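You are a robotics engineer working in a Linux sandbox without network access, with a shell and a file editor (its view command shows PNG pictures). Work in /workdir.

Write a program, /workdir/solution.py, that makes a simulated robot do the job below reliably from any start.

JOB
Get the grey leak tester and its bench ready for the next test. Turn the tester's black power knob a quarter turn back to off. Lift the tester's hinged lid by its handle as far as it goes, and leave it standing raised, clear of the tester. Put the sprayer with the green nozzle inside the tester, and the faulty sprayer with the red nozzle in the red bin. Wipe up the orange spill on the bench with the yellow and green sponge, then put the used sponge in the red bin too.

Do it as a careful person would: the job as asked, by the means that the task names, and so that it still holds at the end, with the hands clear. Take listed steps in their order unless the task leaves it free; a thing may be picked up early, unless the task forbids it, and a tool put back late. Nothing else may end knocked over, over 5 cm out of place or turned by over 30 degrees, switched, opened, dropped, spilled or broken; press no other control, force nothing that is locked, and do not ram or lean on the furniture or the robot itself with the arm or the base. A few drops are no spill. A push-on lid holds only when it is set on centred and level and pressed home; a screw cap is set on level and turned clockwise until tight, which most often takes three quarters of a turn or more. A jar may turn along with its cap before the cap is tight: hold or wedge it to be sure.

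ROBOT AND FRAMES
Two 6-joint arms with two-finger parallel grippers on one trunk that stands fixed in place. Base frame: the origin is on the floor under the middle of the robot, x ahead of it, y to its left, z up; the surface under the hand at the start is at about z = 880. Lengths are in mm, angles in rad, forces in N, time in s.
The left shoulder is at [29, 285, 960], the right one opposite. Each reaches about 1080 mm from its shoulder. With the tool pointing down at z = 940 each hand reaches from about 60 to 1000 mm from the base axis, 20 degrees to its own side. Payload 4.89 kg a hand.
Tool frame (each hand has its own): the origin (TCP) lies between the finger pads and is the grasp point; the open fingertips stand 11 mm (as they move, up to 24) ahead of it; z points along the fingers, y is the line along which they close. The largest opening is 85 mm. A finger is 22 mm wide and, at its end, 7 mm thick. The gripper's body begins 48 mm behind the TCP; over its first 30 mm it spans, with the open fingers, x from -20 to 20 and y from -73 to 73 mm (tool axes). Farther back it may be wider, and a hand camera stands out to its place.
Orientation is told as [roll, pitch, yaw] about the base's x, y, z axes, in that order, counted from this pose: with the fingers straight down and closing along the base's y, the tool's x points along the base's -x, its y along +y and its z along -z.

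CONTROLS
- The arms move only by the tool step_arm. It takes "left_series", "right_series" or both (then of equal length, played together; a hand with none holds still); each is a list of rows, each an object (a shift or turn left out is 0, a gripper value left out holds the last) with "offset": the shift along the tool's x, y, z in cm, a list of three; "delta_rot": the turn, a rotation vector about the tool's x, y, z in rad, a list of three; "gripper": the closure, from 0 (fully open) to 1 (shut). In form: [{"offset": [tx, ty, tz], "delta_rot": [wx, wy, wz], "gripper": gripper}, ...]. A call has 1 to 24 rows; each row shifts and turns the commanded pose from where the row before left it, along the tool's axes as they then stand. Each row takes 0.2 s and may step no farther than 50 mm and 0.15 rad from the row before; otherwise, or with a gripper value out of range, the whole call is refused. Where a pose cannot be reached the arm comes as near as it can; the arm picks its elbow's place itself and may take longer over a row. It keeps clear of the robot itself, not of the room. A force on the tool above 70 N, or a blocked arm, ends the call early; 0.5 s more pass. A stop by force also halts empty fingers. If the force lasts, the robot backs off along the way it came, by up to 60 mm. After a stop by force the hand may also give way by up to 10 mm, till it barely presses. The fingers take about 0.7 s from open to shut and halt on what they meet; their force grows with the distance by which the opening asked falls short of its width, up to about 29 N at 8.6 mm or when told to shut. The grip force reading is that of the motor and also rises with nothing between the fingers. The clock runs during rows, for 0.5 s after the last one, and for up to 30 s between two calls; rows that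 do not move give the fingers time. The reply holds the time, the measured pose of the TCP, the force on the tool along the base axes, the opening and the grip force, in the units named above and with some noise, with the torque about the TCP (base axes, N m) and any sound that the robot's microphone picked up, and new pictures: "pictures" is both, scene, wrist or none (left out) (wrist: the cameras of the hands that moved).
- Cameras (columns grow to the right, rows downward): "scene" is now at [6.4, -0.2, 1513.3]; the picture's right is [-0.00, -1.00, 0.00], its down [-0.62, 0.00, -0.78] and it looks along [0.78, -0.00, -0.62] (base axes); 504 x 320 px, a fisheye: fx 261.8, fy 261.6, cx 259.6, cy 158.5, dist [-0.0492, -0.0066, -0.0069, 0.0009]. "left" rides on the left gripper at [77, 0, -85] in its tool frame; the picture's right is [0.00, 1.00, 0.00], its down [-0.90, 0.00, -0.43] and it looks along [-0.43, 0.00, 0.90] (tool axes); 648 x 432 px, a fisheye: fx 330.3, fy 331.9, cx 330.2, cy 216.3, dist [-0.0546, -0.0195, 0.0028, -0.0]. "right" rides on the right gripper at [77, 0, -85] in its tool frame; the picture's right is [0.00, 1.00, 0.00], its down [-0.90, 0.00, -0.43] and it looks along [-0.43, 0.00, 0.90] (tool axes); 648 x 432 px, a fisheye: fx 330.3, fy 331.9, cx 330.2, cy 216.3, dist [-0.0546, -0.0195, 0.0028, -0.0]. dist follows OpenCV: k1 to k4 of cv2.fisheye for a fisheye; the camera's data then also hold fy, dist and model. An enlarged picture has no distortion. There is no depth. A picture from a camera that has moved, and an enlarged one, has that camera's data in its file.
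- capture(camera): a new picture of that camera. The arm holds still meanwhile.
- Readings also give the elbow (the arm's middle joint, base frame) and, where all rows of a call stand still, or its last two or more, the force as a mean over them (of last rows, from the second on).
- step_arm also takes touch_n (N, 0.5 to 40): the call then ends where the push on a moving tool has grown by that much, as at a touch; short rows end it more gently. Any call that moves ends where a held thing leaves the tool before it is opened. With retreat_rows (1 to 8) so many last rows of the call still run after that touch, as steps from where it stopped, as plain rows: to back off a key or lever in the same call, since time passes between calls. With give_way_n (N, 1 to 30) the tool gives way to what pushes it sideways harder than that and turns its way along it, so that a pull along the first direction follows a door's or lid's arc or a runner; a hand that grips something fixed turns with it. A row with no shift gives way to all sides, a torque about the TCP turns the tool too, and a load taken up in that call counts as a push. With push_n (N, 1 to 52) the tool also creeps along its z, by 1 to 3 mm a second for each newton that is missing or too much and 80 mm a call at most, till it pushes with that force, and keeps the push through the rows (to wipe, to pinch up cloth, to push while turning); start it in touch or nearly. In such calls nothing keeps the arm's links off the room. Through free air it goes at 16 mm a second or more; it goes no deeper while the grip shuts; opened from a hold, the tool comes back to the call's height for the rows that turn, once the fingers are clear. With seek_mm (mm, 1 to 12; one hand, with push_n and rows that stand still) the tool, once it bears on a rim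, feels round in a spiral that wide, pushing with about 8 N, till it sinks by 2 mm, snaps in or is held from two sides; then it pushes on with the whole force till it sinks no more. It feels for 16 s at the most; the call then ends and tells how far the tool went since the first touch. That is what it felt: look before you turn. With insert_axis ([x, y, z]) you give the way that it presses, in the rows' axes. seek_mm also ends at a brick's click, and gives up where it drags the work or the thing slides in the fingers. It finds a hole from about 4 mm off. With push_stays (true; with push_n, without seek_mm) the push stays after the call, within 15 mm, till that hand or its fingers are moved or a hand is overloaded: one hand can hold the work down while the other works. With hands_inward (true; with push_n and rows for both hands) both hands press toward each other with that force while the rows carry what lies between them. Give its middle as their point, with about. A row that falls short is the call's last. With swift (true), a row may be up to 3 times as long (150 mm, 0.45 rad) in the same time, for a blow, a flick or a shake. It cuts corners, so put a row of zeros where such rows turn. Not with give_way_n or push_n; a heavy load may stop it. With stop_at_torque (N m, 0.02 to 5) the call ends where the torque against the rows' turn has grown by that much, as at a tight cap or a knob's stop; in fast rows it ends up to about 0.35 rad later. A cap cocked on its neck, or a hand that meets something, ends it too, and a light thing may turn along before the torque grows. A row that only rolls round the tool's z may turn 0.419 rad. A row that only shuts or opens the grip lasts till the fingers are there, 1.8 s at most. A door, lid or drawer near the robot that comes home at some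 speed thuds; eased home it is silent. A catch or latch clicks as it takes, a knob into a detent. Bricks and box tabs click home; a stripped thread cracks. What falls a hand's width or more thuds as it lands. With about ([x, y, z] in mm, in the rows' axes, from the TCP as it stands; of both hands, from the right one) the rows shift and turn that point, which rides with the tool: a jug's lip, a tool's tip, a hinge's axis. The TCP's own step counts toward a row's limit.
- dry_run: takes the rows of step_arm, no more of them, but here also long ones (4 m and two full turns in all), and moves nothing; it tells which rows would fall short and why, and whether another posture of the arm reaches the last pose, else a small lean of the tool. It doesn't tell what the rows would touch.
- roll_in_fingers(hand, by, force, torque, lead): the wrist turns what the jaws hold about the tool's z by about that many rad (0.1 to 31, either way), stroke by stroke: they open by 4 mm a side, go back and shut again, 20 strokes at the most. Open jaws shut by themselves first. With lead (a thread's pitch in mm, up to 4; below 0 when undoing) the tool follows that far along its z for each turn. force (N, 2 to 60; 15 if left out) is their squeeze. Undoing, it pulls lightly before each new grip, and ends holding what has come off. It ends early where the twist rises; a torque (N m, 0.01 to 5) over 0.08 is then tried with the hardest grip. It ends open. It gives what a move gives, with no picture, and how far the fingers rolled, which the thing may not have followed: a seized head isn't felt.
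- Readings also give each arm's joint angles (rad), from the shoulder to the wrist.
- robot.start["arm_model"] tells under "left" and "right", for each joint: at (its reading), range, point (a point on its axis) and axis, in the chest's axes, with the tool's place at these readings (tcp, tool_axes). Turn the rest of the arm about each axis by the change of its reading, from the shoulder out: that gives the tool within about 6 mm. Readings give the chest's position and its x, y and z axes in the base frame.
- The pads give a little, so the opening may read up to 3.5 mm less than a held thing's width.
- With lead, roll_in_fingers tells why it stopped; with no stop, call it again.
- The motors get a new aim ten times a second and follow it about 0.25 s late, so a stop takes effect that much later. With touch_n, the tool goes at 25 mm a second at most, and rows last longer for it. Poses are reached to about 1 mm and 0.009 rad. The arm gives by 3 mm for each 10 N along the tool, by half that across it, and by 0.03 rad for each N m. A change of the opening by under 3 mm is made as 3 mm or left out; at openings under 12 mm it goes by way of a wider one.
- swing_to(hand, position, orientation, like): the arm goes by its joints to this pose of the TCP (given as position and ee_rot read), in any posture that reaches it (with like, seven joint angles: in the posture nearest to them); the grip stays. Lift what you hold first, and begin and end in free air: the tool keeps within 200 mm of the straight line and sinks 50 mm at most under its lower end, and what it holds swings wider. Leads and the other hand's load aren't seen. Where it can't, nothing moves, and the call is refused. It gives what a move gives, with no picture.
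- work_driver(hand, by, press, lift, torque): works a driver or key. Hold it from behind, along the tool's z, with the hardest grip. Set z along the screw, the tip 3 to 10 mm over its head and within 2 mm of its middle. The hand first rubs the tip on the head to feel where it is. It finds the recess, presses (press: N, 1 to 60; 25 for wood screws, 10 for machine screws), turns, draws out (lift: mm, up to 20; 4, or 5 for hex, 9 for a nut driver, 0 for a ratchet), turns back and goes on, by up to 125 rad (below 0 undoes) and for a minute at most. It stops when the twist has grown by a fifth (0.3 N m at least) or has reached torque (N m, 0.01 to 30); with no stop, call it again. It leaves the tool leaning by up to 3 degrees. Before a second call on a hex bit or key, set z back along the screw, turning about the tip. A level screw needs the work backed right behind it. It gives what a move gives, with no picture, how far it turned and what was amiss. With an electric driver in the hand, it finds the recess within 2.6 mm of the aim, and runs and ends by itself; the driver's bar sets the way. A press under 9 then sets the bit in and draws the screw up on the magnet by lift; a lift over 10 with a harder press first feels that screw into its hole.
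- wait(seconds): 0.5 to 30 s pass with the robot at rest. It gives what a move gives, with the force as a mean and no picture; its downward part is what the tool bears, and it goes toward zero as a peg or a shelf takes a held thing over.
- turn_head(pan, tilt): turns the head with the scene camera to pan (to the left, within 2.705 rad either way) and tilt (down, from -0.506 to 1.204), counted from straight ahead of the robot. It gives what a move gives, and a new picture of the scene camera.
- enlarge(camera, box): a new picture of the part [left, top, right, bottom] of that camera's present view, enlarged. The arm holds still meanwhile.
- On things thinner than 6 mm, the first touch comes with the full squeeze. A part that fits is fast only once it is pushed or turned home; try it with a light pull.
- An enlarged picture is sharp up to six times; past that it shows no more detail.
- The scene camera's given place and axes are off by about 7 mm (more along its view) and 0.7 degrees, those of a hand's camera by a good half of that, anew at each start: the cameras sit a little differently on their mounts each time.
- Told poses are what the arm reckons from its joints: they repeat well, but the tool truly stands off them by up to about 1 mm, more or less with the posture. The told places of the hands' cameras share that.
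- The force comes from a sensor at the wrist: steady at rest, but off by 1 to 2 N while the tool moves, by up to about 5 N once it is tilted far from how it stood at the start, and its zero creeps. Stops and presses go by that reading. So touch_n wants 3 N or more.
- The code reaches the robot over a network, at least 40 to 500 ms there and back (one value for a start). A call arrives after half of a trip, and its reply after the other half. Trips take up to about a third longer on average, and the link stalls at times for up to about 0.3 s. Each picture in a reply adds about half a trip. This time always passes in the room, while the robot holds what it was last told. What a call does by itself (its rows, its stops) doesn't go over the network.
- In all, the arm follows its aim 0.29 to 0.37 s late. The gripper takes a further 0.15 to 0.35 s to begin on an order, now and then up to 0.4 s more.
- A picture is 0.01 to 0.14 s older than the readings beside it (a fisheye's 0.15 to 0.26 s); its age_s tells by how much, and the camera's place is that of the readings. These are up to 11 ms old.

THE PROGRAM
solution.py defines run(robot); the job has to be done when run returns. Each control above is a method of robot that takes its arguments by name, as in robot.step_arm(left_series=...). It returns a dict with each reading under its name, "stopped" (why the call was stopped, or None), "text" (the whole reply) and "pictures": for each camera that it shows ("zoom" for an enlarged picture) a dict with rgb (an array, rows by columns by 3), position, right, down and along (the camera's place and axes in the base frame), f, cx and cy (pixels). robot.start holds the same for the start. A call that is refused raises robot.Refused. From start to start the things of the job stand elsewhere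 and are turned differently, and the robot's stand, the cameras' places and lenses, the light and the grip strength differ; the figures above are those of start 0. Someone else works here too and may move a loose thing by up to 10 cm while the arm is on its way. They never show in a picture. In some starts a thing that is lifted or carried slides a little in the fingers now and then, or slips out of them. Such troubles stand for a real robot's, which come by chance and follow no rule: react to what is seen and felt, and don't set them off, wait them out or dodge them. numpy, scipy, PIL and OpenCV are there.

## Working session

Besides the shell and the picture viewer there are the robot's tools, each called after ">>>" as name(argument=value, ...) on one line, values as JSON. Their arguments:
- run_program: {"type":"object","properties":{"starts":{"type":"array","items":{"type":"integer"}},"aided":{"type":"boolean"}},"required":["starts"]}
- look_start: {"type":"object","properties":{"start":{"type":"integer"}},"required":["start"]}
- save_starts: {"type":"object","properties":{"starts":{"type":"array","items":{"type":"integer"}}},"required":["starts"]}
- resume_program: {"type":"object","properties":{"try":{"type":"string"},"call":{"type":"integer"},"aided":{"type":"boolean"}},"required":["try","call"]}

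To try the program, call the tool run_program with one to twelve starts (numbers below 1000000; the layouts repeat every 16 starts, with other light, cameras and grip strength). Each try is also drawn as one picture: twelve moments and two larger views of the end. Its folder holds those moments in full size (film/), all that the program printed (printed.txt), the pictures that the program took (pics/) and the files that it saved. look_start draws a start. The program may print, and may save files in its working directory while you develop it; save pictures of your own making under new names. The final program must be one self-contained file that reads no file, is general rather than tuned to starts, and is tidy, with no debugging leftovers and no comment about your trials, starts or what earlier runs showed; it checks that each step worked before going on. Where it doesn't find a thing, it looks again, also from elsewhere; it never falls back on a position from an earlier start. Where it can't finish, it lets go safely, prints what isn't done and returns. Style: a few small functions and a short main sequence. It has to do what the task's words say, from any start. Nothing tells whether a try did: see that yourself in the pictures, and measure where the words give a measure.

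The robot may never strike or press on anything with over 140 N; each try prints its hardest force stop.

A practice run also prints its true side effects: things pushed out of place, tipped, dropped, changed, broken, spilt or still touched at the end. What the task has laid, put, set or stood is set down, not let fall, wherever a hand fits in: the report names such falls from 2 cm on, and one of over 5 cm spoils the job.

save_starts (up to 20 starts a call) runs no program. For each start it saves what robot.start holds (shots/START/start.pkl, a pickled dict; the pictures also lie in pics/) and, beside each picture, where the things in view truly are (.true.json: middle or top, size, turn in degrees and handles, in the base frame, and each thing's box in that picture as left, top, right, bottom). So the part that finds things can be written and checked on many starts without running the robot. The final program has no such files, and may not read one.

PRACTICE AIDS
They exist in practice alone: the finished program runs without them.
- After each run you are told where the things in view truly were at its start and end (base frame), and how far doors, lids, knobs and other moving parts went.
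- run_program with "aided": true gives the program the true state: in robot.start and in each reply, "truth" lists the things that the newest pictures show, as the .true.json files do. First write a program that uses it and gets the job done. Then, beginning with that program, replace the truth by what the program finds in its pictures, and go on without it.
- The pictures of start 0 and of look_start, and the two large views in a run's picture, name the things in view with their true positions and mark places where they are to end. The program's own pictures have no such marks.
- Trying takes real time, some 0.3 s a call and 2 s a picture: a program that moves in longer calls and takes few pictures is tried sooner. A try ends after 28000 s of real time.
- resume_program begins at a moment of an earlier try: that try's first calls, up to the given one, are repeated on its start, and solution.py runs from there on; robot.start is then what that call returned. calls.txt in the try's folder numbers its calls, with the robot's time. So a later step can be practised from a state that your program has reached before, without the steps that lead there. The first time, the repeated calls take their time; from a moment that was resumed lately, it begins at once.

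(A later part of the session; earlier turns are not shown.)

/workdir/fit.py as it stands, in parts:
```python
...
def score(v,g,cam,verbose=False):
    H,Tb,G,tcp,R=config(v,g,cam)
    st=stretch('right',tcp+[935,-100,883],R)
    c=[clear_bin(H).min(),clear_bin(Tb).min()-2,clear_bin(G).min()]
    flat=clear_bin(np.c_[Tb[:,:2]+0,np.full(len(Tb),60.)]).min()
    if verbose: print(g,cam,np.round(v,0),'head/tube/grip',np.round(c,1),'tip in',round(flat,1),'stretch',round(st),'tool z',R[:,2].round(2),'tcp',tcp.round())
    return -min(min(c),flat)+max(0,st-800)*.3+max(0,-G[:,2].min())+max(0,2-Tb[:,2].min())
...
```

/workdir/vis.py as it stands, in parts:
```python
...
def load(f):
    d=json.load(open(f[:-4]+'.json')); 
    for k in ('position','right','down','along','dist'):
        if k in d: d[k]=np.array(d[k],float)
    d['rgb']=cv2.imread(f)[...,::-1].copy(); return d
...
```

```bash
cd /workdir && cat src/b_vision.py src/dbg.py mk.sh t_det.py
```

```text
class TopView:
    """A picture laid flat onto a level plane and sorted by colour."""

    def __init__(self, picture, middle, half, cell):
        self.eye, self.cell = picture['position'], cell
        self.corner = np.asarray(middle, float) - [half, half, 0]
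        steps = np.arange(int(2 * half / cell)) * cell
        self.points = self.corner + np.stack([*np.meshgrid(steps, steps), np.zeros((len(steps),) * 2)], -1)
        pixels = project(picture, self.points).astype(np.float32)
        rgb = cv2.GaussianBlur(picture['rgb'].astype(np.float32), (0, 0), 0.7) / bench_colour(picture['rgb'])
        rgb = cv2.remap(rgb, pixels[..., 0], pixels[..., 1], cv2.INTER_LINEAR)
        hue, saturation, value = cv2.split(cv2.cvtColor(rgb, cv2.COLOR_RGB2HSV))

        def tint(low, high, least):
            return ((hue - low) % 360 < high - low) & (saturation > least) & (value > 0.13)

        self.masks = {'red': tint(-22, 14, 0.36), 'orange': tint(16, 41, 0.22), 'green': tint(90, 168, 0.28),
                      'sponge': tint(42, 168, 0.28), 'blue': tint(205, 250, 0.42)}
        coloured = np.any(list(self.masks.values()), 0)
        self.masks['pale'] = tint(200, 285, 0.05) & ~coloured & (value > 0.55)
        self.masks['black'] = (value < 0.36) & (value > 0) & ~coloured
        self.in_picture = value > 0
        self.open = self.in_picture & ~self.masks['black']

    def blobs(self, colour, least, most=np.inf):
        """The points of each patch of a colour whose area lies in a range, largest first."""
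        mask = self.masks[colour].astype(np.uint8)
        mask = cv2.morphologyEx(mask, cv2.MORPH_CLOSE, np.ones((int(4 / self.cell) | 1,) * 2))
        _, labels, stats, _ = cv2.connectedComponentsWithStats(mask)
        areas = stats[1:, cv2.CC_STAT_AREA] * self.cell ** 2
        return [self.points[labels == 1 + index] for index in np.argsort(-areas) if least < areas[index] < most]

    def flatten(self, points):
        """Where points appear on the plane."""
        rays = points - self.eye
        return self.eye + rays * ((self.corner[2] - self.eye[2]) / rays[:, 2:])

    def overlap(self, parts, place):
        """How well the outlines of convex coloured parts match the picture, from 0 to 1."""
        scores = []
        for colour, solids in parts.items():
            outlines = [(self.flatten(place.carry(solid)) - self.corner)[:, :2] / self.cell for solid in solids]
            outlines = [cv2.convexHull(np.int32(16 * outline)) for outline in outlines]
            zones = np.zeros(self.open.shape, np.uint8)
            cv2.polylines(zones, outlines, True, 2, int(14 / self.cell), shift=4)
            for outline in outlines:
                cv2.fillConvexPoly(zones, outline, 1, shift=4)
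            _, inside, around = np.bincount(zones[self.masks[colour]], minlength=3)
            whole = np.count_nonzero(zones == 1)
            seen = np.count_nonzero((zones == 1) & (self.open | self.masks[colour]))
            scores.append(2 * inside / (max(seen, 0.6 * whole) + inside + around + 1))
        return float(np.mean(scores))


def bench_colour(rgb):
    """The colour of the light grey bench top, which fills much of every picture."""
    pixels = rgb[::4, ::4].reshape(-1, 3).astype(np.float32)
    pixels = pixels[pixels.min(1) > 0.7 * pixels.max(1)]
    level = pixels.sum(1)
    low, high = np.percentile(level, [55, 90])
    return np.median(pixels[(level >= low) & (level <= high)], 0)


class Place(namedtuple('Place', 'x y z yaw side', defaults=[1])):
    """Where a thing lies. `side` is -1 for a thing that lies on its other side."""

    @property
    def point(self):
        return np.array(self[:3], float)

    def carry(self, points):
        """From the thing's own frame to the base frame."""
        return (np.asarray(points, float) * [1, self.side, 1]) @ turn(Z, self.yaw).T + self.point

    def same_as(self, other, period=360):
        return norm(self.point - other.point) < 4 and abs(wrap(self.yaw - other.yaw, period)) < 5


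def prism(outline, low, high):
    return np.array([[x, y, z] for x, y in outline for z in (low, high)], float)


def rounded(length, width, radius, x=0.0, y=0.0):
    """Outline of a rectangle with round corners."""
    angles = np.radians(np.arange(7.5, 360, 15))
    circle = np.c_[np.cos(angles), np.sin(angles)]
    return np.sign(circle) * (np.array([length, width]) / 2 - radius) + radius * circle + [x, y]


def disc(radius, x=0.0, y=0.0):
    return rounded(2 * radius, 2 * radius, radius, x, y)


# A thing is known by its convex parts, listed by colour. The first colour is searched for in patches
# with an area in `patch`. `period` is the turn after which the thing looks the same.
Thing = namedtuple('Thing', 'name parts patch radius period sides least_match')


def sprayer(colour):
    """A sprayer on its side, from the middle of its collar: x to the top of the head, y to the nozzle."""
    nozzle = prism([(50, 32), (49, 22), (46, 20), (33, 22), (31, 25), (32, 35), (36, 38), (48, 36)], 9, 20)
    trigger = [prism([(30, 19), (25, 14), (10, 23), (13, 27)], 10, 18),
               prism([(13, 27), (10, 23), (-3, 39), (0, 43)], 9, 18)]
    head = prism([(52, 18), (53, -30), (50, -37), (44, -40), (28, -39), (14, -31), (13, -14), (20, 7), (33, 22)], 5, 24)
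    collar = np.array([turn(Z, -12) @ [x, y, z] for y, z in disc(15.5, 0, 15.5) for x in (-8, 8)])
    neck = prism([(13, -13), (19, 6), (10, 8), (6, -12)], 10, 20)
    return Thing(f'sprayer with the {colour} nozzle', {colour: [nozzle, *trigger], 'pale': [head, collar, neck]},
                 (120, 2200), 75, 360, (1, -1), 0.55)


# The tester's frame has its origin on the bench under the blue button, with x toward the hinge.
KNOB_PARTS = [prism(disc(19), 51, 57), prism(rounded(38, 12, 1), 57, 83)]
KNOB_AT = np.array([0, 75, 0])
TESTER = Thing('tester', {'blue': [prism(disc(14), 51, 61)], 'green': [prism(disc(8, 0, -103), 51, 58)],
                          'black': [part + KNOB_AT for part in KNOB_PARTS]}, (300, 1800), 140, 360, (1,), 0.55)
KNOB = Thing('power knob', {'black': KNOB_PARTS}, (700, 4000), 50, 180, (1,), 0.7)
GREEN_SPRAYER, RED_SPRAYER = sprayer('green'), sprayer('red')
BIN = Thing('red bin', {'red': [np.vstack([prism(rounded(240, 150, 22), 77, 80), prism(rounded(228, 134, 18), 1, 3)])]},
            (12000, 120000), 190, 180, (1,), 0.8)
SPONGE = Thing('sponge', {'sponge': [prism(rounded(90, 60, 7), 1, 30)]}, (3000, 14000), 90, 180, (1,), 0.82)


def refine(view, thing, place):
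    """Pattern search for the best match near a place."""
    match = view.overlap(thing.parts, place)
    pivot = np.vstack([solid.mean(0) for solids in thing.parts.values() for solid in solids]).mean(0) * [1, 1, 0]
    step = 8 * view.cell
    while step > 0.3 * view.cell:
        trials = []
        for way in (step, -step):
            turned = place._replace(yaw=place.yaw + way * 120 / thing.radius)
            x, y, _ = turned.point + place.carry(pivot) - turned.carry(pivot)
            trials += [place._replace(x=place.x + way), place._replace(y=place.y + way), turned._replace(x=x, y=y)]
        best = max((view.overlap(thing.parts, trial), trial) for trial in trials)
        if best[0] > match:
            match, place = best
        else:
            step /= 2
    return match, place


def detect(picture, thing, middle=(650, -50, BENCH), half=650):
    """The place of a thing that rests at the height of `middle`, within `half` of it, or None."""
    colour, solids = next(iter(thing.parts.items()))
    key = np.vstack([solid.mean(0) for solid in solids]).mean(0)
    found = []
    for blob in TopView(picture, middle + key * Z, half, max(1, half / 330)).blobs(colour, *thing.patch)[:8]:
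        x, y, _ = blob.mean(0)
        view = TopView(picture, blob.mean(0), 1.2 * thing.radius, thing.radius / 110)
        trials = [Place(0, 0, 0, yaw, side) for yaw in range(-90, thing.period - 90, 10) for side in thing.sides]
        trials = [Place(*([x, y, middle[2]] - trial.carry(key * [1, 1, 0])), *trial[3:]) for trial in trials]
        found.append(refine(view, thing, max(trials, key=lambda trial: view.overlap(thing.parts, trial))))
    match, place = max(found, default=(0, None))
    debug('detect', thing.name, [round(m, 2) for m, _ in found], place and np.round(place, 1).tolist())
    return place._replace(yaw=wrap(place.yaw, thing.period)) if match > thing.least_match else None


def debug(*a):
    print(*a)
#!/bin/bash
cat "$@" > /workdir/solution.py
import sys,pickle,json,time
for f in ('a_core','dbg','b_vision'): exec(open(f'src/{f}.py').read())
last=[None]
def debug(*a): last[0]=a
for s in sys.argv[1:]:
    d=pickle.load(open(f'shots/{s}/start.pkl','rb')); th={}
    for c in ['left','right','scene']:
        for t in json.load(open(f'shots/{s}/pics/000_{c}.true.json'))['things']: th[t['name']]=t
    k=np.array(th['tester power switch']['pivot']); o=k-[598,335,931]
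    c=np.array(th['sponge']['corners']); e=max([c[1]-c[0],c[2]-c[1]],key=norm)
    tr={'tester':(o+[598,260,0],0),'sprayer with the red nozzle':(o+[406,270,0],0),'sprayer with the green nozzle':(o+[458,5,0],-5),'red bin':(o+[835,-150,0],0),'sponge':(c.mean(0),bearing(e))}
    out=f'{s:>3} '
    for thing,cam in ((TESTER,'left'),(GREEN_SPRAYER,'left'),(RED_SPRAYER,'right'),(BIN,'right'),(SPONGE,'right')):
        t0=time.time(); p=detect(d['pictures'][cam],thing); q,yaw=tr[thing.name]; m=sorted(last[0][2])[::-1][:2]
        out+=f'| {m} '+('None' if p is None else f'{p.x-q[0]:.0f} {p.y-q[1]:.0f} {wrap(p.yaw-yaw,thing.period):.0f}{"M" if p.side<0 else ""}')+f' {time.time()-t0:.1f}s '
    print(out)
```

```bash
cd /workdir && cat vis.py kin.py fit.py base.py tile.py; cat solution.py | head -150
```

```text
import numpy as np, cv2, json
def load(f):
    d=json.load(open(f[:-4]+'.json')); 
    for k in ('position','right','down','along','dist'):
        if k in d: d[k]=np.array(d[k],float)
    d['rgb']=cv2.imread(f)[...,::-1].copy(); return d
def project(pic,P):
    d=np.asarray(P,float)-pic['position']
    x,y,z=d@pic['right'],d@pic['down'],d@pic['along']
    if 'dist' in pic:
        r=np.hypot(x,y)+1e-9; t=np.arctan2(r,z); k=pic['dist']
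        s=t*(1+k[0]*t**2+k[1]*t**4+k[2]*t**6+k[3]*t**8)/r
    else: s=1/z
    return np.stack([pic['cx']+pic['f']*x*s,pic['cy']+pic.get('fy',pic['f'])*y*s],-1)
def ray(pic,uv):
    uv=np.asarray(uv,float)
    x=(uv[...,0]-pic['cx'])/pic['f']; y=(uv[...,1]-pic['cy'])/pic.get('fy',pic['f'])
    if 'dist' in pic:
        r=np.hypot(x,y)+1e-9; t=r.copy(); k=pic['dist']
        for _ in range(20): t=r/(1+k[0]*t**2+k[1]*t**4+k[2]*t**6+k[3]*t**8)
        x,y,z=x*np.sin(t)/r,y*np.sin(t)/r,np.cos(t)
    else: z=np.ones_like(x)
    d=x[...,None]*pic['right']+y[...,None]*pic['down']+z[...,None]*pic['along']
    return d/np.linalg.norm(d,axis=-1,keepdims=True)
def hit(pic,uv,val,ax=2):
    d=ray(pic,uv); return pic['position']+d*((val-pic['position'][ax])/d[...,ax])[...,None]
def tri(obs):
    A=np.zeros((3,3)); b=np.zeros(3)
    for pic,uv in obs:
        d=ray(pic,uv); M=np.eye(3)-np.outer(d,d); A+=M; b+=M@pic['position']
    return np.linalg.solve(A,b)
def ortho(pic,z,x0,x1,y0,y1,s=1.,grid=0):
    xs=np.arange(x1,x0,-1/s); ys=np.arange(y1,y0,-1/s)
    X,Y=np.meshgrid(xs,ys,indexing='ij'); uv=project(pic,np.stack([X,Y,np.full_like(X,z)],-1)).astype(np.float32)
    im=cv2.remap(pic['rgb'],uv[...,0],uv[...,1],cv2.INTER_CUBIC)
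    if grid:
        for x in np.arange(np.ceil(x0/grid)*grid,x1,grid):
            r=int((x1-x)*s); im[r:r+1]=im[r:r+1]//2+np.array([0,60,120],np.uint8); cv2.putText(im,str(int(x)),(2,r-2),0,.4,(255,0,255),1)
        for y in np.arange(np.ceil(y0/grid)*grid,y1,grid):
            c=int((y1-y)*s); im[:,c:c+1]=im[:,c:c+1]//2+np.array([0,60,120],np.uint8); cv2.putText(im,str(int(y)),(c+2,12),0,.4,(255,0,255),1)
    return im
def save(f,im): cv2.imwrite(f,np.ascontiguousarray(im[...,::-1]))
import numpy as np, pickle
from base import *
from scipy.optimize import least_squares
d0=pickle.load(open('/workdir/shots/0/start.pkl','rb')); M=d0['arm_model']; CH=np.array([0,0,960.])
J=[0,1,3,4,5,6]
def fk(h,q,full=False):
    m=M[h]; R=np.eye(3); t=np.zeros(3); pts=[]; axs=[]
    for j in J:
        p=np.array(m['point'][j]); a=np.array(m['axis'][j]); a=a/np.linalg.norm(a)
        pts.append(R@p+t+CH); axs.append(R@a)
        Q=rot(a*(q[j]-m['at'][j])); t=t+R@(p-Q@p); R=R@Q
    P=R@np.array(m['tcp'])+t+CH; T=R@np.array(m['tool_axes']).T
    return (P,T,np.array(pts),np.array(axs)) if full else (P,T)
def ik(h,P,T,q0=None):
    q=np.array(M[h]['at'] if q0 is None else q0,float); rg=np.array(M[h]['range'])
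    for i in range(200):
        p,R,pts,axs=fk(h,q,True)
        e=np.r_[P-p,200*Rot.from_matrix(T@R.T).as_rotvec()]
        if np.linalg.norm(e)<.05: break
        Jm=np.vstack([np.cross(axs,p-pts).T,200*axs.T])
        dq=np.linalg.solve(Jm.T@Jm+25*np.eye(6),Jm.T@e); dq*=min(1,.25/np.abs(dq).max())
        q[J]+=dq; q=np.clip(q,rg[:,0],rg[:,1])
    return q,np.linalg.norm(e)
def stretch(h,P,T):
    "shoulder-to-wrist1 distance (max 817) for the start posture"
    s=1 if h=='left' else -1
    w=np.asarray(P,float)-242.2*T[:,2]-np.array([60,420*s,960.])
    r=np.hypot(w[0],w[1]); a=np.arctan2(w[1],w[0])+s*np.arcsin(127/r)
    n=np.array([-np.sin(a),np.cos(a),0]); u=np.cross(n,T[:,2]); u/=np.linalg.norm(u)
    v=w+u*100; v=v-n*(v@n)
    return np.linalg.norm(v)
if __name__=='__main__':
    print(fk('left',[-0.188, -0.257, 0.0, 2.585, 3.103, 1.44, -0.134],True))
    print(fk('right',[-0.103, 0.393, 0.0, 1.773, 3.093, 0.304, -0.621]))
    for h,P,T in [('left',[900,200,1100],DOWN),('right',[900,-100,1100],ry(-30)@DOWN),('right',[500,300,950],DOWN)]:
        q,e=ik(h,np.array(P,float),T); pts=fk(h,q,True)[2]; print(q.round(2),e,stretch(h,P,T),np.sqrt(425**2+392**2+2*425*392*np.cos(q[3])))
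    for px,py in [(775,270),(875,170),(875,270),(925,170),(975,220),(975,270)]:
        print(px,py)
        for phi,back,dy in [(-5,15,0),(-30,15,50),(-40,15,50)]:
            o=[]
            for th in range(50,101,5):
                L=ry(th); H=np.array([px,py+dy,1114])+L@np.array([-210,0,35]); T=ry(th+phi-90)@DOWN
                o.append(int(stretch('left',H-back*T[:,2],T)))
            print('  ',phi,o)
import numpy as np
from base import *
from kin import stretch
from scipy.optimize import differential_evolution
# sprayer in start-0 world axes, origin at shroud grasp point (443,234), mid plane z=0
S=np.array([(464,232),(464,284),(457,225),(448,224),(423,234),(461,299),(447,304),(410,309),(407,305),(399,252),(405,282)],float)-[443,234]
TU=np.array([(380,280),(362,308),(349,336),(338,372),(328,409)],float)-[443,234]
HEAD=np.vstack([np.c_[S,np.full(len(S),z)] for z in (-11,11)]); TUBE=np.c_[TU,np.zeros(len(TU))]
def gripper(w,cam):
    t=11+13*np.sqrt(max(0,1-(w/85)**2))**.9; h=w/2
    k=62+11*w/85
    prof=[(11,h+7,t),(11,h+9,t-12),(13.5,h+15,t-22),(13.5,h+24,t-38),(13.5,h+32,t-51),(13.5,(h+32+k)/2+1,t-68),(13.5,k,-68),(20,k-15,-80)]
    P=[(sx*a,sy*b,z) for a,b,z in prof for sx in(-1,1) for sy in(-1,1)]
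    P+=[(40*np.cos(a),40*np.sin(a),z) for a in np.arange(0,6.28,.785) for z in(-65,-100,-140,-190)]
    P+=[(cam*x,y,z) for x in(60,98) for y in(-16,16) for z in(-78,-118)]
    P=np.array(P); n=len(prof)*4
    extra=[P[i]*(1-f)+P[i+4]*f for i in range(n-4) for f in(.33,.66)]
    return np.vstack([P,extra]),t
GR={'S':((0,0),0,42),'K':((-11,13),0,64),'C':((-41,33),-101,31),'T':((-71,56),33,4)}  # point, closing dir (deg from +x), width
def clear_bin(P):
    f=np.clip(P[:,2]/77,0,1); a=113+5*f; b=65.5+5.5*f; r=18
    qx=np.abs(P[:,0])-(a-r); qy=np.abs(P[:,1])-(b-r)
    d=r-(np.hypot(np.maximum(qx,0),np.maximum(qy,0))+np.minimum(np.maximum(qx,qy),0))
    up=P[:,2]-77
    return np.where(up>0,np.where(d>0,np.hypot(d,up),up),d)
def config(v,g,cam):
    x,y,yaw,tilt,roll,beta=v
    (gx,gy),c,w=GR[g]; P,t=gripper(w+9,cam)
    if g=='C': c=79
    R0=rz(c-90)@ry(beta)@DOWN
    tcp0=np.array([gx,gy,-12+11*abs(np.sin(np.radians(beta)))])-t*R0[:,2]
    M=rz(yaw)@ry(-tilt)@rx(roll)@rz(-123.3)
    H=HEAD@M.T; off=np.array([x,y,3-H[:,2].min()])
    return H+off,TUBE@M.T+off,(P@R0.T+tcp0)@M.T+off,M@tcp0+off,M@R0
def score(v,g,cam,verbose=False):
    H,Tb,G,tcp,R=config(v,g,cam)
    st=stretch('right',tcp+[935,-100,883],R)
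    c=[clear_bin(H).min(),clear_bin(Tb).min()-2,clear_bin(G).min()]
    flat=clear_bin(np.c_[Tb[:,:2]+0,np.full(len(Tb),60.)]).min()
    if verbose: print(g,cam,np.round(v,0),'head/tube/grip',np.round(c,1),'tip in',round(flat,1),'stretch',round(st),'tool z',R[:,2].round(2),'tcp',tcp.round())
    return -min(min(c),flat)+max(0,st-800)*.3+max(0,-G[:,2].min())+max(0,2-Tb[:,2].min())
if __name__=='__main__':
  for g in GR:
    for name,yb in(('near',(-35,35)),('far',(145,215))):
        best=None
        for cam in(1,-1):
            r=differential_evolution(score,[(-110,110),(-60,60),yb,(0,16),(-12,12),(-35,35)],args=(g,cam),seed=1,maxiter=60,popsize=12,tol=.001,polish=False)
            if best is None or r.fun<best[0].fun: best=(r,cam)
        print(name,end=' '); score(best[0].x,g,best[1],True)
import numpy as np, cv2
from scipy.spatial.transform import Rotation as Rot
DOWN = np.diag([-1., 1., -1.])
def rot(v): return Rot.from_rotvec(np.asarray(v, float)).as_matrix()
def rx(a): return rot([np.radians(a),0,0])
def ry(a): return rot([0,np.radians(a),0])
def rz(a): return rot([0,0,np.radians(a)])
class B:
    def __init__(s, robot):
        s.r = robot; s.last = robot.start; s.cmd={h:s.pose(h) for h in ('left','right')}
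    def pose(s, h):
        return np.array(s.last[h+'_position'], float), Rot.from_euler('xyz', s.last[h+'_ee_rot']).as_matrix() @ DOWN
    def rows(s, h, way, step=45., turn=.14, grip=None):
        p, R = s.cmd[h]; rows = []
        for q, Q in way:
            q = np.array(q, float); Q = R if Q is None else Q
            w = Rot.from_matrix(R.T @ Q).as_rotvec()
            n = max(1, int(np.ceil(max(np.linalg.norm(q-p)/step, np.linalg.norm(w)/turn))))
            for i in range(n):
                row = {'offset': list(R.T @ (q-p)/n/10), 'delta_rot': list(w/n)}
                if grip is not None: row['gripper'] = grip
                rows.append(row); R = R @ rot(w/n)
            p = q
        s.cmd[h]=(p,R)
        return rows
    def go(s, h, way, step=45., turn=.14, grip=None, **kw):
        rows = s.rows(h, way, step, turn, grip)
        for i in range(0, len(rows), 24):
            s.last = s.r.step_arm(**{h+'_series': rows[i:i+24]}, **kw)
            if s.last['stopped']:
                s.cmd[h]=s.pose(h); break
        s.say(h, 'go')
        return s.last
    def grip(s, h, g):
        s.last = s.r.step_arm(**{h+'_series': [{'gripper': g}]}); s.say(h, 'grip')
    def say(s, h, t=''):
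        l = s.last
        print(t, h, 't', l['time'], l[h+'_position'], l[h+'_ee_rot'], 'F', l[h+'_wrist_force'], 'T', l[h+'_ft_torque'], 'w', l[h+'_grip_width'], l[h+'_finger_force'], 'q', l[h+'_joint angles'], l['stopped'], l['text'].split('head pan')[1].split('\n')[1:] if not l['stopped'] else '')

def T(r,name):
    for t in r.get('truth',{}).get('things',[]) if isinstance(r.get('truth'),dict) else r.get('truth',[]):
        if t['name']==name: return t
import sys, numpy as np, cv2
out=sys.argv[1]; cols=int(sys.argv[2]); W=int(sys.argv[3]); fs=sys.argv[4:]
ims=[]
for f in fs:
    im=cv2.imread(f); im=cv2.resize(im,(W,int(round(im.shape[0]*W/im.shape[1]))),interpolation=cv2.INTER_AREA if W<im.shape[1] else cv2.INTER_CUBIC)
    p=f.split('/'); cv2.putText(im,(p[1][:14]+' ' if len(p)>2 else '')+p[-1][:-4],(4,16),0,0.5,(0,255,255),1); ims.append(im)
rows=[]
for i in range(0,len(ims),cols):
    r=ims[i:i+cols]; H=max(a.shape[0] for a in r)
    r=[np.pad(a,((0,H-a.shape[0]),(0,0),(0,0))) for a in r]+[np.zeros((H,W,3),np.uint8)]*(cols-len(r))
    rows.append(np.hstack(r))
cv2.imwrite(out,np.vstack(rows))
import numpy as np, cv2
from scipy.spatial.transform import Rotation as Rot
DOWN = np.diag([-1., 1., -1.])
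def rot(v): return Rot.from_rotvec(np.asarray(v, float)).as_matrix()
def rx(a): return rot([np.radians(a),0,0])
def ry(a): return rot([0,np.radians(a),0])
def rz(a): return rot([0,0,np.radians(a)])
class B:
    def __init__(s, robot):
        s.r = robot; s.last = robot.start; s.cmd={h:s.pose(h) for h in ('left','right')}
    def pose(s, h):
        return np.array(s.last[h+'_position'], float), Rot.from_euler('xyz', s.last[h+'_ee_rot']).as_matrix() @ DOWN
    def rows(s, h, way, step=45., turn=.14, grip=None):
        p, R = s.cmd[h]; rows = []
        for q, Q in way:
            q = np.array(q, float); Q = R if Q is None else Q
            w = Rot.from_matrix(R.T @ Q).as_rotvec()
            n = max(1, int(np.ceil(max(np.linalg.norm(q-p)/step, np.linalg.norm(w)/turn))))
            for i in range(n):
                row = {'offset': list(R.T @ (q-p)/n/10), 'delta_rot': list(w/n)}
                if grip is not None: row['gripper'] = grip
                rows.append(row); R = R @ rot(w/n)
            p = q
        s.cmd[h]=(p,R)
        return rows
    def go(s, h, way, step=45., turn=.14, grip=None, **kw):
        rows = s.rows(h, way, step, turn, grip)
        for i in range(0, len(rows), 24):
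            s.last = s.r.step_arm(**{h+'_series': rows[i:i+24]}, **kw)
            if s.last['stopped']:
                s.cmd[h]=s.pose(h); break
        s.say(h, 'go')
        return s.last
    def grip(s, h, g):
        s.last = s.r.step_arm(**{h+'_series': [{'gripper': g}]}); s.say(h, 'grip')
    def say(s, h, t=''):
        l = s.last
        print(t, h, 't', l['time'], l[h+'_position'], l[h+'_ee_rot'], 'F', l[h+'_wrist_force'], 'T', l[h+'_ft_torque'], 'w', l[h+'_grip_width'], l[h+'_finger_force'], 'q', l[h+'_joint angles'], l['stopped'], l['text'].split('head pan')[1].split('\n')[1:] if not l['stopped'] else '')

def T(r,name):
    for t in r.get('truth',{}).get('things',[]) if isinstance(r.get('truth'),dict) else r.get('truth',[]):
        if t['name']==name: return t
def run(robot):
    b = B(robot)
    robot.turn_head(pan=-0.2, tilt=0.7)
    def over(h,x,y,z,yaw=0):
        R=rz(yaw)@ry(25.5)@DOWN
        b.go(h,[(np.array([x,y,z])-R@[77,0,-85],R)])
    over('left',420,300,1150); robot.capture(camera='left'); robot.enlarge(camera='left',box=[210,90,470,330])
    b.go('left',[([317,300,1400],DOWN)])
    b.go('right',[([790,-150,1100],DOWN)]); robot.capture(camera='right')
    b.go('right',[([890,-150,1060],DOWN)]); robot.capture(camera='right')
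    b.go('right',[([480,-200,1060],DOWN)]); robot.capture(camera='right')
    c=np.array(T(robot.start,'sponge')['corners']); m=c.mean(0); e=c[1]-c[0]; print(np.linalg.norm(e[:2]))
    yaw=np.degrees(np.arctan2(e[1],e[0])); yaw=(yaw+90)%180-90; R=rz(yaw)@DOWN
    b.go('right',[([m[0],m[1],1030],R)]); robot.capture(camera='right')
    b.go('right',[([m[0],m[1],908],R)],step=25); robot.capture(camera='right')
    b.grip('right',0.45); b.grip('right',0.6); robot.capture(camera='right')
    b.go('right',[([m[0],m[1],980],R),([480,-200,980],DOWN)]); robot.capture(camera='right')
    b.go('right',[([480,-200,925],DOWN)]); 
    b.go('right',[([480,-200,895],DOWN)],step=4,touch_n=4); robot.capture(camera='right')
    p=b.cmd['right'][0]
    b.go('right',[(p+[40,0,0],DOWN),(p+[-40,0,0],DOWN),(p,DOWN)],step=20,push_n=6); robot.capture(camera='right')
    b.cmd['right']=b.pose('right')
    b.go('right',[([480,-200,1060],DOWN)]); robot.capture(camera='right')
    robot.enlarge(camera='scene',box=[200,120,360,280])
```

View /workdir/start0/pics/000_left.png

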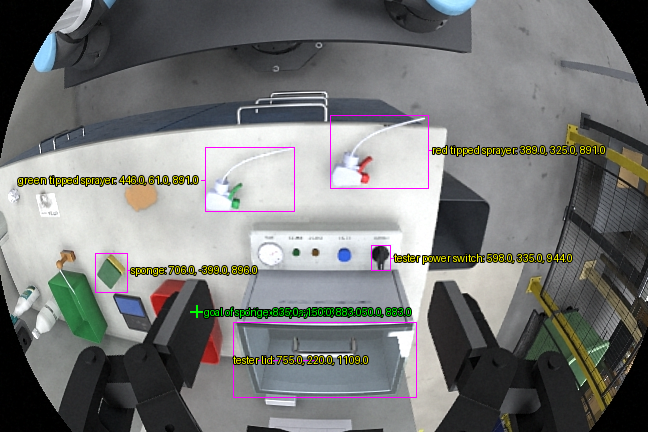

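```bash
cd /workdir && ls runs runs/*/pics v | head -150; cat shots/0/pics/000_left.true.json | head -c 5000
```

```text
runs:
002_start0
003_start0
004_start0
005_start0
006_start0
007_start0

runs/002_start0/pics:
000_left.json
000_left.png
000_right.json
000_right.png
000_scene.json
000_scene.png
001_scene.json
001_scene.png
002_zoom.json
002_zoom.png
004_left.json
004_left.png
005_zoom.json
005_zoom.png
008_left.json
008_left.png
010_left.json
010_left.png
013_left.json
013_left.png
015_right.json
015_right.png
018_right.json
018_right.png
019_scene.json
019_scene.png

runs/003_start0/pics:
000_left.json
000_left.png
000_right.json
000_right.png
000_scene.json
000_scene.png
001_scene.json
001_scene.png
003_left.json
003_left.png
007_left.json
007_left.png
016_left.json
016_left.png
017_zoom.json
017_zoom.png
022_left.json
022_left.png
026_left.json
026_left.png
029_left.json
029_left.png
036_scene.json
036_scene.png
041_scene.json
041_scene.png
042_left.json
042_left.png
043_zoom.json
043_zoom.png

runs/004_start0/pics:
025_left.json
025_left.png
029_left.json
029_left.png
037_scene.json
037_scene.png
042_scene.json
042_scene.png
043_left.json
043_left.png
044_zoom.json
044_zoom.png

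runs/005_start0/pics:
051_left.json
051_left.png
058_left.json
058_left.png
066_left.json
066_left.png
074_left.json
074_left.png
081_left.json
081_left.png
090_left.json
090_left.png
092_zoom.json
092_zoom.png

runs/006_start0/pics:
071_left.json
071_left.png
074_left.json
074_left.png
076_left.json
076_left.png
078_left.json
078_left.png
081_left.json
081_left.png
083_left.json
083_left.png
085_left.json
085_left.png
088_zoom.json
088_zoom.png

runs/007_start0/pics:
000_left.json
000_left.png
000_right.json
000_right.png
000_scene.json
000_scene.png
001_scene.json
001_scene.png
003_left.json
003_left.png
004_zoom.json
004_zoom.png
008_right.json
008_right.png
011_right.json
011_right.png
013_right.json
013_right.png
016_right.json
016_right.png
018_right.json
018_right.png
022_right.json
022_right.png
024_right.json
024_right.png
028_right.json
028_right.png
030_right.json
030_right.png
033_right.json
033_right.png
034_zoom.json
{"time_s": 0.0, "things": [{"name": "tester power switch", "centre": [598.0, 335.0, 944.0], "handles": [[598.0, 335.0, 951.0]], "moves": "turns", "axis": [0.0, 0.0, -1.0], "pivot": [598.0, 335.0, 931.0], "now": 90.0, "shut_open": [0.0, 90.0], "box": [371, 245, 390, 270]}, {"name": "tester lid", "centre": [755.0, 220.0, 1109.0], "handles": [[665.0, 220.0, 1149.0]], "moves": "turns", "axis": [0.0, 1.0, 0.0], "pivot": [875.0, 220.0, 1114.0], "now": -0.0, "shut_open": [0.0, 100.0], "box": [233, 322, 416, 397]}, {"name": "green tipped sprayer", "centre": [446.0, 61.0, 891.0], "size": [188.0, 29.0, 140.0], "yaw": -95.0, "tilt": 87, "foot_top_z": [864.0, 918.0], "box": [205, 147, 294, 211]}, {"name": "red tipped sprayer", "centre": [389.0, 325.0, 891.0], "size": [188.0, 29.0, 140.0], "yaw": -90.0, "tilt": 87, "foot_top_z": [864.0, 918.0], "box": [330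, 115, 428, 188]}, {"name": "red reject bin", "top": [835.0, -150.0, 883.0], "size": [131.0, 226.0], "yaw": -90.0}, {"name": "sponge", "centre": [706.0, -399.0, 896.0], "corners": [[758.0, -414.0, 883.0], [700.0, -345.0, 897.0], [654.0, -384.0, 883.0], [712.0, -453.0, 883.0]], "top_z": 912.0, "box": [95, 253, 127, 292]}]}
```

View /workdir/runs/007_start0/pics/004_zoom.png

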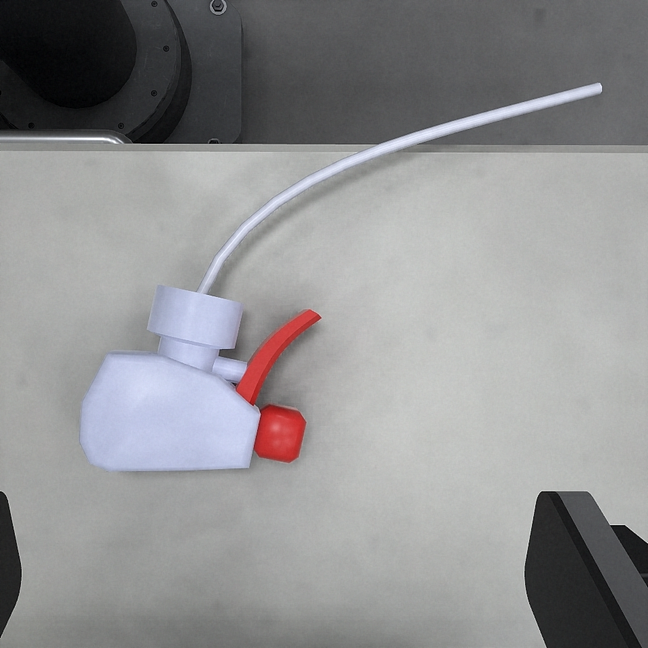

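```bash
cd /workdir && ls v; cat e1.py e2.py e3.py e4.py; cat runs/007_start0/pics/004_zoom.json; python -c "
import pickle;d=pickle.load(open('shots/0/start.pkl','rb'));print(d.keys());print(d['arm_model']['left'])"
```

```text
a.png
all_left.png
all_right.png
all_scene.png
b.png
def run(robot):
    b = B(robot)
    r = robot.turn_head(pan=0.1, tilt=0.65); print(r['text'])
    r = robot.enlarge(camera='scene', box=[130,70,310,220]); print(r['text']); print({k:(v if k!='rgb' else v.shape) for k,v in r['pictures']['zoom'].items()})
    b.go('left', [([480,300,1150], DOWN)]); print(b.last['text'])
    r = robot.capture(camera='left'); print(r['text'])
    r = robot.enlarge(camera='left', box=[300,150,460,270]); print({k:(v if k!='rgb' else v.shape) for k,v in r['pictures']['zoom'].items()})
    b.go('left', [([420,300,1000], DOWN)])
    robot.capture(camera='left')
    b.go('left', [([500,335,1000], ry(-45)@DOWN)])
    robot.capture(camera='left')
    b.go('left', [([450,300,1200], ry(-45)@DOWN),([600,220,1230], ry(-45)@DOWN)])
    robot.capture(camera='left')
    b.go('right', [([600,-150,1100], DOWN)])
    robot.capture(camera='right')
    b.go('right', [([700,-120,1170], rz(70)@ry(-80)@DOWN)])
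    robot.capture(camera='right')
    robot.turn_head(pan=0.0, tilt=0.5)
def T(r,name):
    for t in r.get('truth',{}).get('things',[]) if isinstance(r.get('truth'),dict) else r.get('truth',[]):
        if t['name']==name: return t
def run(robot):
    b = B(robot)
    print(robot.start['truth'])
    robot.turn_head(pan=0.3, tilt=0.5)
    k = np.array(T(robot.start,'tester power switch')['pivot']); hinge=np.array(T(robot.start,'tester lid')['pivot'])
    R = ry(-25)@DOWN; z=R[:,2]; g = k+[0,0,24]-16*z
    b.go('left', [(g-z*150, R),(g-z*40,R)], grip=0.6)
    robot.capture(camera='left')
    b.go('left', [(g,R)], step=10, touch_n=8)
    b.grip('left',1.0)
    robot.capture(camera='left')
    for i in range(1,7):
        r=b.go('left', [(g,R@rz(-15*i))], turn=0.07); print(r['text'].split('head pan')[1])
    r=robot.capture(camera='left'); print(T(r,'tester power switch'))
    robot.enlarge(camera='scene', box=[180,100,330,280])
    r=b.go('left', [(g,R@rz(-95))], turn=0.03, stop_at_torque=0.3); print(r['text'].split('head pan')[1])
    b.grip('left',0.7)
    b.go('left', [(g-z*120,None)])
    r=robot.capture(camera='left'); print(T(r,'tester power switch'))
    def P(th,phi,back=14):
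        Q=ry(th+phi-90)@rz(-90)@DOWN
        return hinge+ry(th)@np.array([-210,0,35.])-back*Q[:,2], Q
    p,Q=P(0,45)
    b.go('left', [(p-Q[:,2]*170,Q),(p-Q[:,2]*60,Q)], grip=0.6)
    robot.capture(camera='left')
    b.go('left', [(p,Q)], step=10, touch_n=8)
    b.grip('left',1.0)
    robot.capture(camera='left')
    for th in (5,10,20,30,40):
        b.go('left',[P(th-2.5,45-th+2.5),P(th,45-th)],step=10)
    r=robot.capture(camera='scene'); print(T(r,'tester lid'))
    b.last=robot.wait(seconds=1); b.say('left')
    b.grip('left',0.5)
    b.last=robot.wait(seconds=3); b.say('left')
    r=robot.capture(camera='scene'); print(T(r,'tester lid'))
    robot.capture(camera='left')
    robot.enlarge(camera='scene', box=[180,50,360,230])
def run(robot):
    b = B(robot)
    hinge=np.array([875,220,1114.])
    p,R=b.cmd['left']
    b.go('left',[(p-R[:,2]*50,R)],step=15)
    Q=ry(-80)@rz(90)@DOWN
    def P(th,rho=170):
        return hinge+ry(th)@np.array([-rho,0,-10.])-24*Q[:,2], Q
    b.go('left',[(P(64)[0]+[-110,0,60],Q),(P(64)[0]+[-60,0,0],Q),P(58)],grip=1.0)
    for th in (70,80,86,92,96,99):
        b.go('left',[P(th-2),P(th)],step=10)
        r=robot.capture(camera='left'); print(th,T(r,'tester lid')['now'])
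    b.go('left',[P(104)],step=3,touch_n=8)
    r=robot.capture(camera='left'); print(th,T(r,'tester lid')['now'])
    b.go('left',[P(70)])
    robot.enlarge(camera='scene', box=[180,30,360,210])
def run(robot):
    b = B(robot)
    robot.turn_head(pan=-0.2, tilt=0.7)
    def over(h,x,y,z,yaw=0):
        R=rz(yaw)@ry(25.5)@DOWN
        b.go(h,[(np.array([x,y,z])-R@[77,0,-85],R)])
    over('left',420,300,1150); robot.capture(camera='left'); robot.enlarge(camera='left',box=[210,90,470,330])
    b.go('left',[([317,300,1400],DOWN)])
    b.go('right',[([790,-150,1100],DOWN)]); robot.capture(camera='right')
    b.go('right',[([890,-150,1060],DOWN)]); robot.capture(camera='right')
    b.go('right',[([480,-200,1060],DOWN)]); robot.capture(camera='right')
    c=np.array(T(robot.start,'sponge')['corners']); m=c.mean(0); e=c[1]-c[0]; print(np.linalg.norm(e[:2]))
    yaw=np.degrees(np.arctan2(e[1],e[0])); yaw=(yaw+90)%180-90; R=rz(yaw)@DOWN
    b.go('right',[([m[0],m[1],1030],R)]); robot.capture(camera='right')
    b.go('right',[([m[0],m[1],908],R)],step=25); robot.capture(camera='right')
    b.grip('right',0.45); b.grip('right',0.6); robot.capture(camera='right')
    b.go('right',[([m[0],m[1],980],R),([480,-200,980],DOWN)]); robot.capture(camera='right')
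    b.go('right',[([480,-200,925],DOWN)]); 
    b.go('right',[([480,-200,895],DOWN)],step=4,touch_n=4); robot.capture(camera='right')
    p=b.cmd['right'][0]
    b.go('right',[(p+[40,0,0],DOWN),(p+[-40,0,0],DOWN),(p,DOWN)],step=20,push_n=6); robot.capture(camera='right')
    b.cmd['right']=b.pose('right')
    b.go('right',[([480,-200,1060],DOWN)]); robot.capture(camera='right')
    robot.enlarge(camera='scene',box=[200,120,360,280])
{"position": [419.0, 300.6, 1149.0], "right": [-0.0026, 1.0, 0.0001], "down": [1.0, 0.0026, -0.0005], "along": [-0.0005, 0.0001, -1.0], "f": 721.2, "cx": 295.6, "cy": 341.6, "age_s": 0.256}dict_keys(['stopped', 'text', 'time', 'left_position', 'left_ee_rot', 'left_wrist_force', 'left_ft_torque', 'left_grip_width', 'left_finger_force', 'left_joint angles', 'left_elbow', 'right_position', 'right_ee_rot', 'right_wrist_force', 'right_ft_torque', 'right_grip_width', 'right_finger_force', 'right_joint angles', 'right_elbow', 'chest position', 'chest axes', 'head pan, tilt', 'pictures', 'arm_model'])
{'at': [0.22515, -0.14818, 0.0, 0.86499, 0.71628, 1.57045, 0.22515], 'range': [[-2.96706, 2.96706], [-1.65806, 1.95477], [0.0, 0.0], [0.03491, 2.86234], [-1.15192, 4.76475], [-2.96706, 2.96706], [-3.05433, 3.05433]], 'point': [[60.0, 420.0, 0.0], [29.2, 285.5, 0.0], [29.2, 285.5, 0.0], [-2.7, 427.2, 420.3], [248.3, 369.7, 715.9], [219.9, 245.9, 715.9], [317.4, 223.5, 615.8]], 'axis': [[0.0, 0.0, -1.0], [0.2233, 0.9747, 0.0], [0.0, 0.0, 0.0], [0.2233, 0.9747, 0.0], [-0.2233, -0.9747, 0.0], [0.9747, -0.2233, -0.0005], [0.0006, 0.0003, 1.0]], 'slides': [False, False, False, False, False, False, False], 'tcp': [317.3, 223.5, 473.8], 'tool_axes': [[-1.0, 0.0, 0.0006], [0.0, 1.0, -0.0003], [-0.0006, -0.0003, -1.0]]}
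```

```bash
cd /workdir && cat > fit2.py <<'E'
from fit import *
for g in 'C':
  for cam in (1,-1):
    r=differential_evolution(score,[(-110,110),(-60,60),(-35,35),(0,16),(-12,12),(-35,35)],args=(g,cam),seed=1,maxiter=80,popsize=12,tol=.001,polish=False)
    score(r.x,g,cam,True)
E
time python fit2.py; cat runs/007_start0/printed.txt | cut -c1-220 | tail -20
```

```text
C 1 [-85. -21.  22.  16.  12. -19.] head/tube/grip [14.2 14.2 14.2] tip in 14.7 stretch 800 tool z [ 0.06 -0.01 -1.  ] tcp [-47.  14.  52.]
C -1 [-85. -21.  22.  16.  12. -19.] head/tube/grip [14.2 14.2 14.2] tip in 14.7 stretch 800 tool z [ 0.06 -0.01 -1.  ] tcp [-47.  14.  52.]
go left t 4.5 [452.5, 300.9, 1039.5] [0.0, 0.447, 0.002] F [-0.2, 0.8, -0.6] T [-0.09, -0.04, 0.07] w 85.2 0.1 q [-0.03, 0.047, 0.0, 1.738, 1.339, 1.583, -0.026] None []
go left t 8.1 [316.6, 300.8, 1399.0] [-0.002, 0.0, 0.0] F [-0.1, 0.3, -0.3] T [-0.04, -0.01, -0.02] w 85.2 0.1 q [-0.059, -0.309, 0.0, 1.098, 0.789, 1.569, -0.059] None []
go right t 11.6 [790.4, -149.7, 1100.0] [-0.002, 0.0, -0.002] F [0.4, 0.0, 0.7] T [-0.02, 0.05, 0.01] w 85.2 0.0 q [0.182, 0.721, 0.0, 0.689, 1.41, 1.571, 0.183] None []
go right t 13.5 [866.0, -149.9, 1068.2] [0.0, -0.003, -0.002] F [0.1, 0.2, -0.1] T [-0.04, 0.04, 0.0] w 85.2 0.1 q [0.166, 1.108, 0.0, 0.04, 1.154, 1.573, 0.168] None []
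go right t 17.2 [455.9, -200.5, 1066.3] [0.002, -0.009, -0.002] F [0.3, 0.1, 0.3] T [-0.01, 0.05, -0.01] w 85.2 0.0 q [0.206, -0.129, 0.0, 1.888, 1.77, 1.571, 0.208] None []
90.13878188659973
go right t 20.0 [682.1, -399.4, 1037.3] [0.007, 0.002, -0.875] F [0.5, 0.2, 0.2] T [-0.03, 0.06, 0.0] w 85.2 0.0 q [-0.187, 0.297, 0.0, 1.499, 1.799, 1.566, 0.688] None []
go right t 22.4 [683.1, -399.4, 915.9] [0.01, -0.002, -0.873] F [1.1, 0.8, 2.9] T [0.03, -0.04, 0.02] w 85.2 0.5 q [-0.187, 0.401, 0.0, 1.688, 2.096, 1.564, 0.686] None []
grip right t 24.8 [683.3, -398.6, 918.3] [0.012, -0.004, -0.873] F [1.5, 0.9, 6.8] T [0.15, -0.16, 0.02] w 48.8 4.6 q [-0.185, 0.398, 0.0, 1.686, 2.094, 1.564, 0.688] None []
grip right t 26.6 [683.5, -398.2, 919.8] [0.016, -0.009, -0.871] F [1.8, 0.6, 8.7] T [0.18, -0.06, 0.0] w 36.8 6.5 q [-0.185, 0.394, 0.0, 1.689, 2.1, 1.564, 0.686] None []
go right t 28.7 [633.7, -356.2, 986.3] [0.007, -0.007, -0.682] F [1.1, -0.5, -0.2] T [0.09, 0.17, -0.01] w 34.4 0.1 q [-0.126, 0.225, 0.0, 1.728, 1.963, 1.567, 0.559] stopped in row 4 (right hand): the held thing left th
go right t 31.4 [479.5, -199.3, 925.4] [-0.004, -0.004, -0.003] F [0.8, -0.3, 0.2] T [0.05, 0.12, 0.01] w 34.4 0.1 q [0.199, 0.065, 0.0, 2.093, 2.159, 1.574, 0.202] None []
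go right t 33.9 [479.8, -199.7, 903.1] [-0.002, -0.002, -0.005] F [0.5, -0.2, 1.4] T [0.05, 0.07, 0.02] w 34.4 0.1 q [0.197, 0.101, 0.0, 2.121, 2.224, 1.573, 0.202] stopped in row 8 (right hand): the force on the tool ch
go right t 36.9 [460.9, -199.9, 903.4] [0.0, 0.005, 0.004] F [-0.5, 0.1, 1.2] T [-0.06, 0.0, 0.0] w 34.4 0.0 q [0.204, 0.065, 0.0, 2.159, 2.218, 1.569, 0.201] stopped in row 8 (right hand): the force on the tool passed i
go right t 39.2 [480.1, -199.4, 1059.7] [0.002, 0.003, 0.004] F [0.0, 0.1, 0.2] T [-0.02, 0.0, 0.0] w 34.4 0.2 q [0.195, -0.065, 0.0, 1.847, 1.778, 1.569, 0.192] None ['stops so far: 1, the hardest at 70 N']
real	0m6.041s
user	0m6.002s
sys	0m0.088s
```

```bash
cd /workdir && cat > fit2.py <<'E'
from fit import *
import fit
for g in 'CS':
 for tl,rl in ((0.1,0.1),(4,3),(8,6)):
  for cam in (1,-1):
    r=differential_evolution(score,[(-110,110),(-60,60),(-35,35),(0,tl),(-rl,rl),(-35,35)],args=(g,cam),seed=1,maxiter=80,popsize=12,tol=.001,polish=False)
    score(r.x,g,cam,True)
E
time python fit2.py
```

```text
C 1 [-88. -29.  22.   0.   0.   1.] head/tube/grip [6.4 6.4 6.4] tip in 11.6 stretch 800 tool z [ 0.    0.01 -1.  ] tcp [-48.   5.  25.]
C -1 [-88. -29.  22.   0.   0.   1.] head/tube/grip [6.4 6.4 6.4] tip in 11.6 stretch 800 tool z [ 0.    0.01 -1.  ] tcp [-48.   4.  25.]
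C 1 [-89.  21. -21.   4.   3.  24.] head/tube/grip [6.2 6.2 6.2] tip in 10.7 stretch 688 tool z [ 0.44  0.2  -0.87] tcp [-46.  14.  32.]
C -1 [-88. -29.  23.   4.   3.  -4.] head/tube/grip [7.9 7.9 7.9] tip in 12.1 stretch 800 tool z [ 0.02  0.   -1.  ] tcp [-48.   6.  32.]
C 1 [-88.  20. -21.   8.   6.  21.] head/tube/grip [7.4 7.4 7.5] tip in 10.5 stretch 685 tool z [ 0.47  0.19 -0.86] tcp [-45.  14.  37.]
C -1 [-89.  14. -19.   8.   6.   6.] head/tube/grip [6.4 6.4 6.5] tip in 9.5 stretch 742 tool z [ 0.26  0.1  -0.96] tcp [-41.  11.  37.]
S 1 [-92.   0.  15.   0.  -0. -10.] head/tube/grip [8.1 0.7 0.7] tip in 6.6 stretch 797 tool z [-0.16  0.05 -0.99] tcp [-89.  -1.  25.]
S -1 [-92.   0.  15.   0.  -0. -10.] head/tube/grip [8.1 0.7 0.7] tip in 6.5 stretch 797 tool z [-0.16  0.05 -0.99] tcp [-89.  -1.  25.]
S 1 [-92.   1.  15.   4.  -3. -14.] head/tube/grip [9.  1.9 1.9] tip in 6.5 stretch 799 tool z [-0.16  0.05 -0.99] tcp [-88.  -0.  27.]
S -1 [-92.   1.  15.   4.  -3. -14.] head/tube/grip [9.  1.9 1.9] tip in 6.5 stretch 799 tool z [-0.15  0.05 -0.99] tcp [-88.  -0.  27.]
S 1 [-91.   1.  15.   8.  -6. -19.] head/tube/grip [9.2 3.5 3.5] tip in 6.9 stretch 800 tool z [-0.15  0.04 -0.99] tcp [-86.  -0.  29.]
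S -1 [-91.   1.  15.   8.  -6. -19.] head/tube/grip [9.3 3.5 3.5] tip in 6.8 stretch 799 tool z [-0.15  0.04 -0.99] tcp [-86.  -0.  29.]
real	0m34.391s
user	0m34.527s
sys	0m0.056s
```

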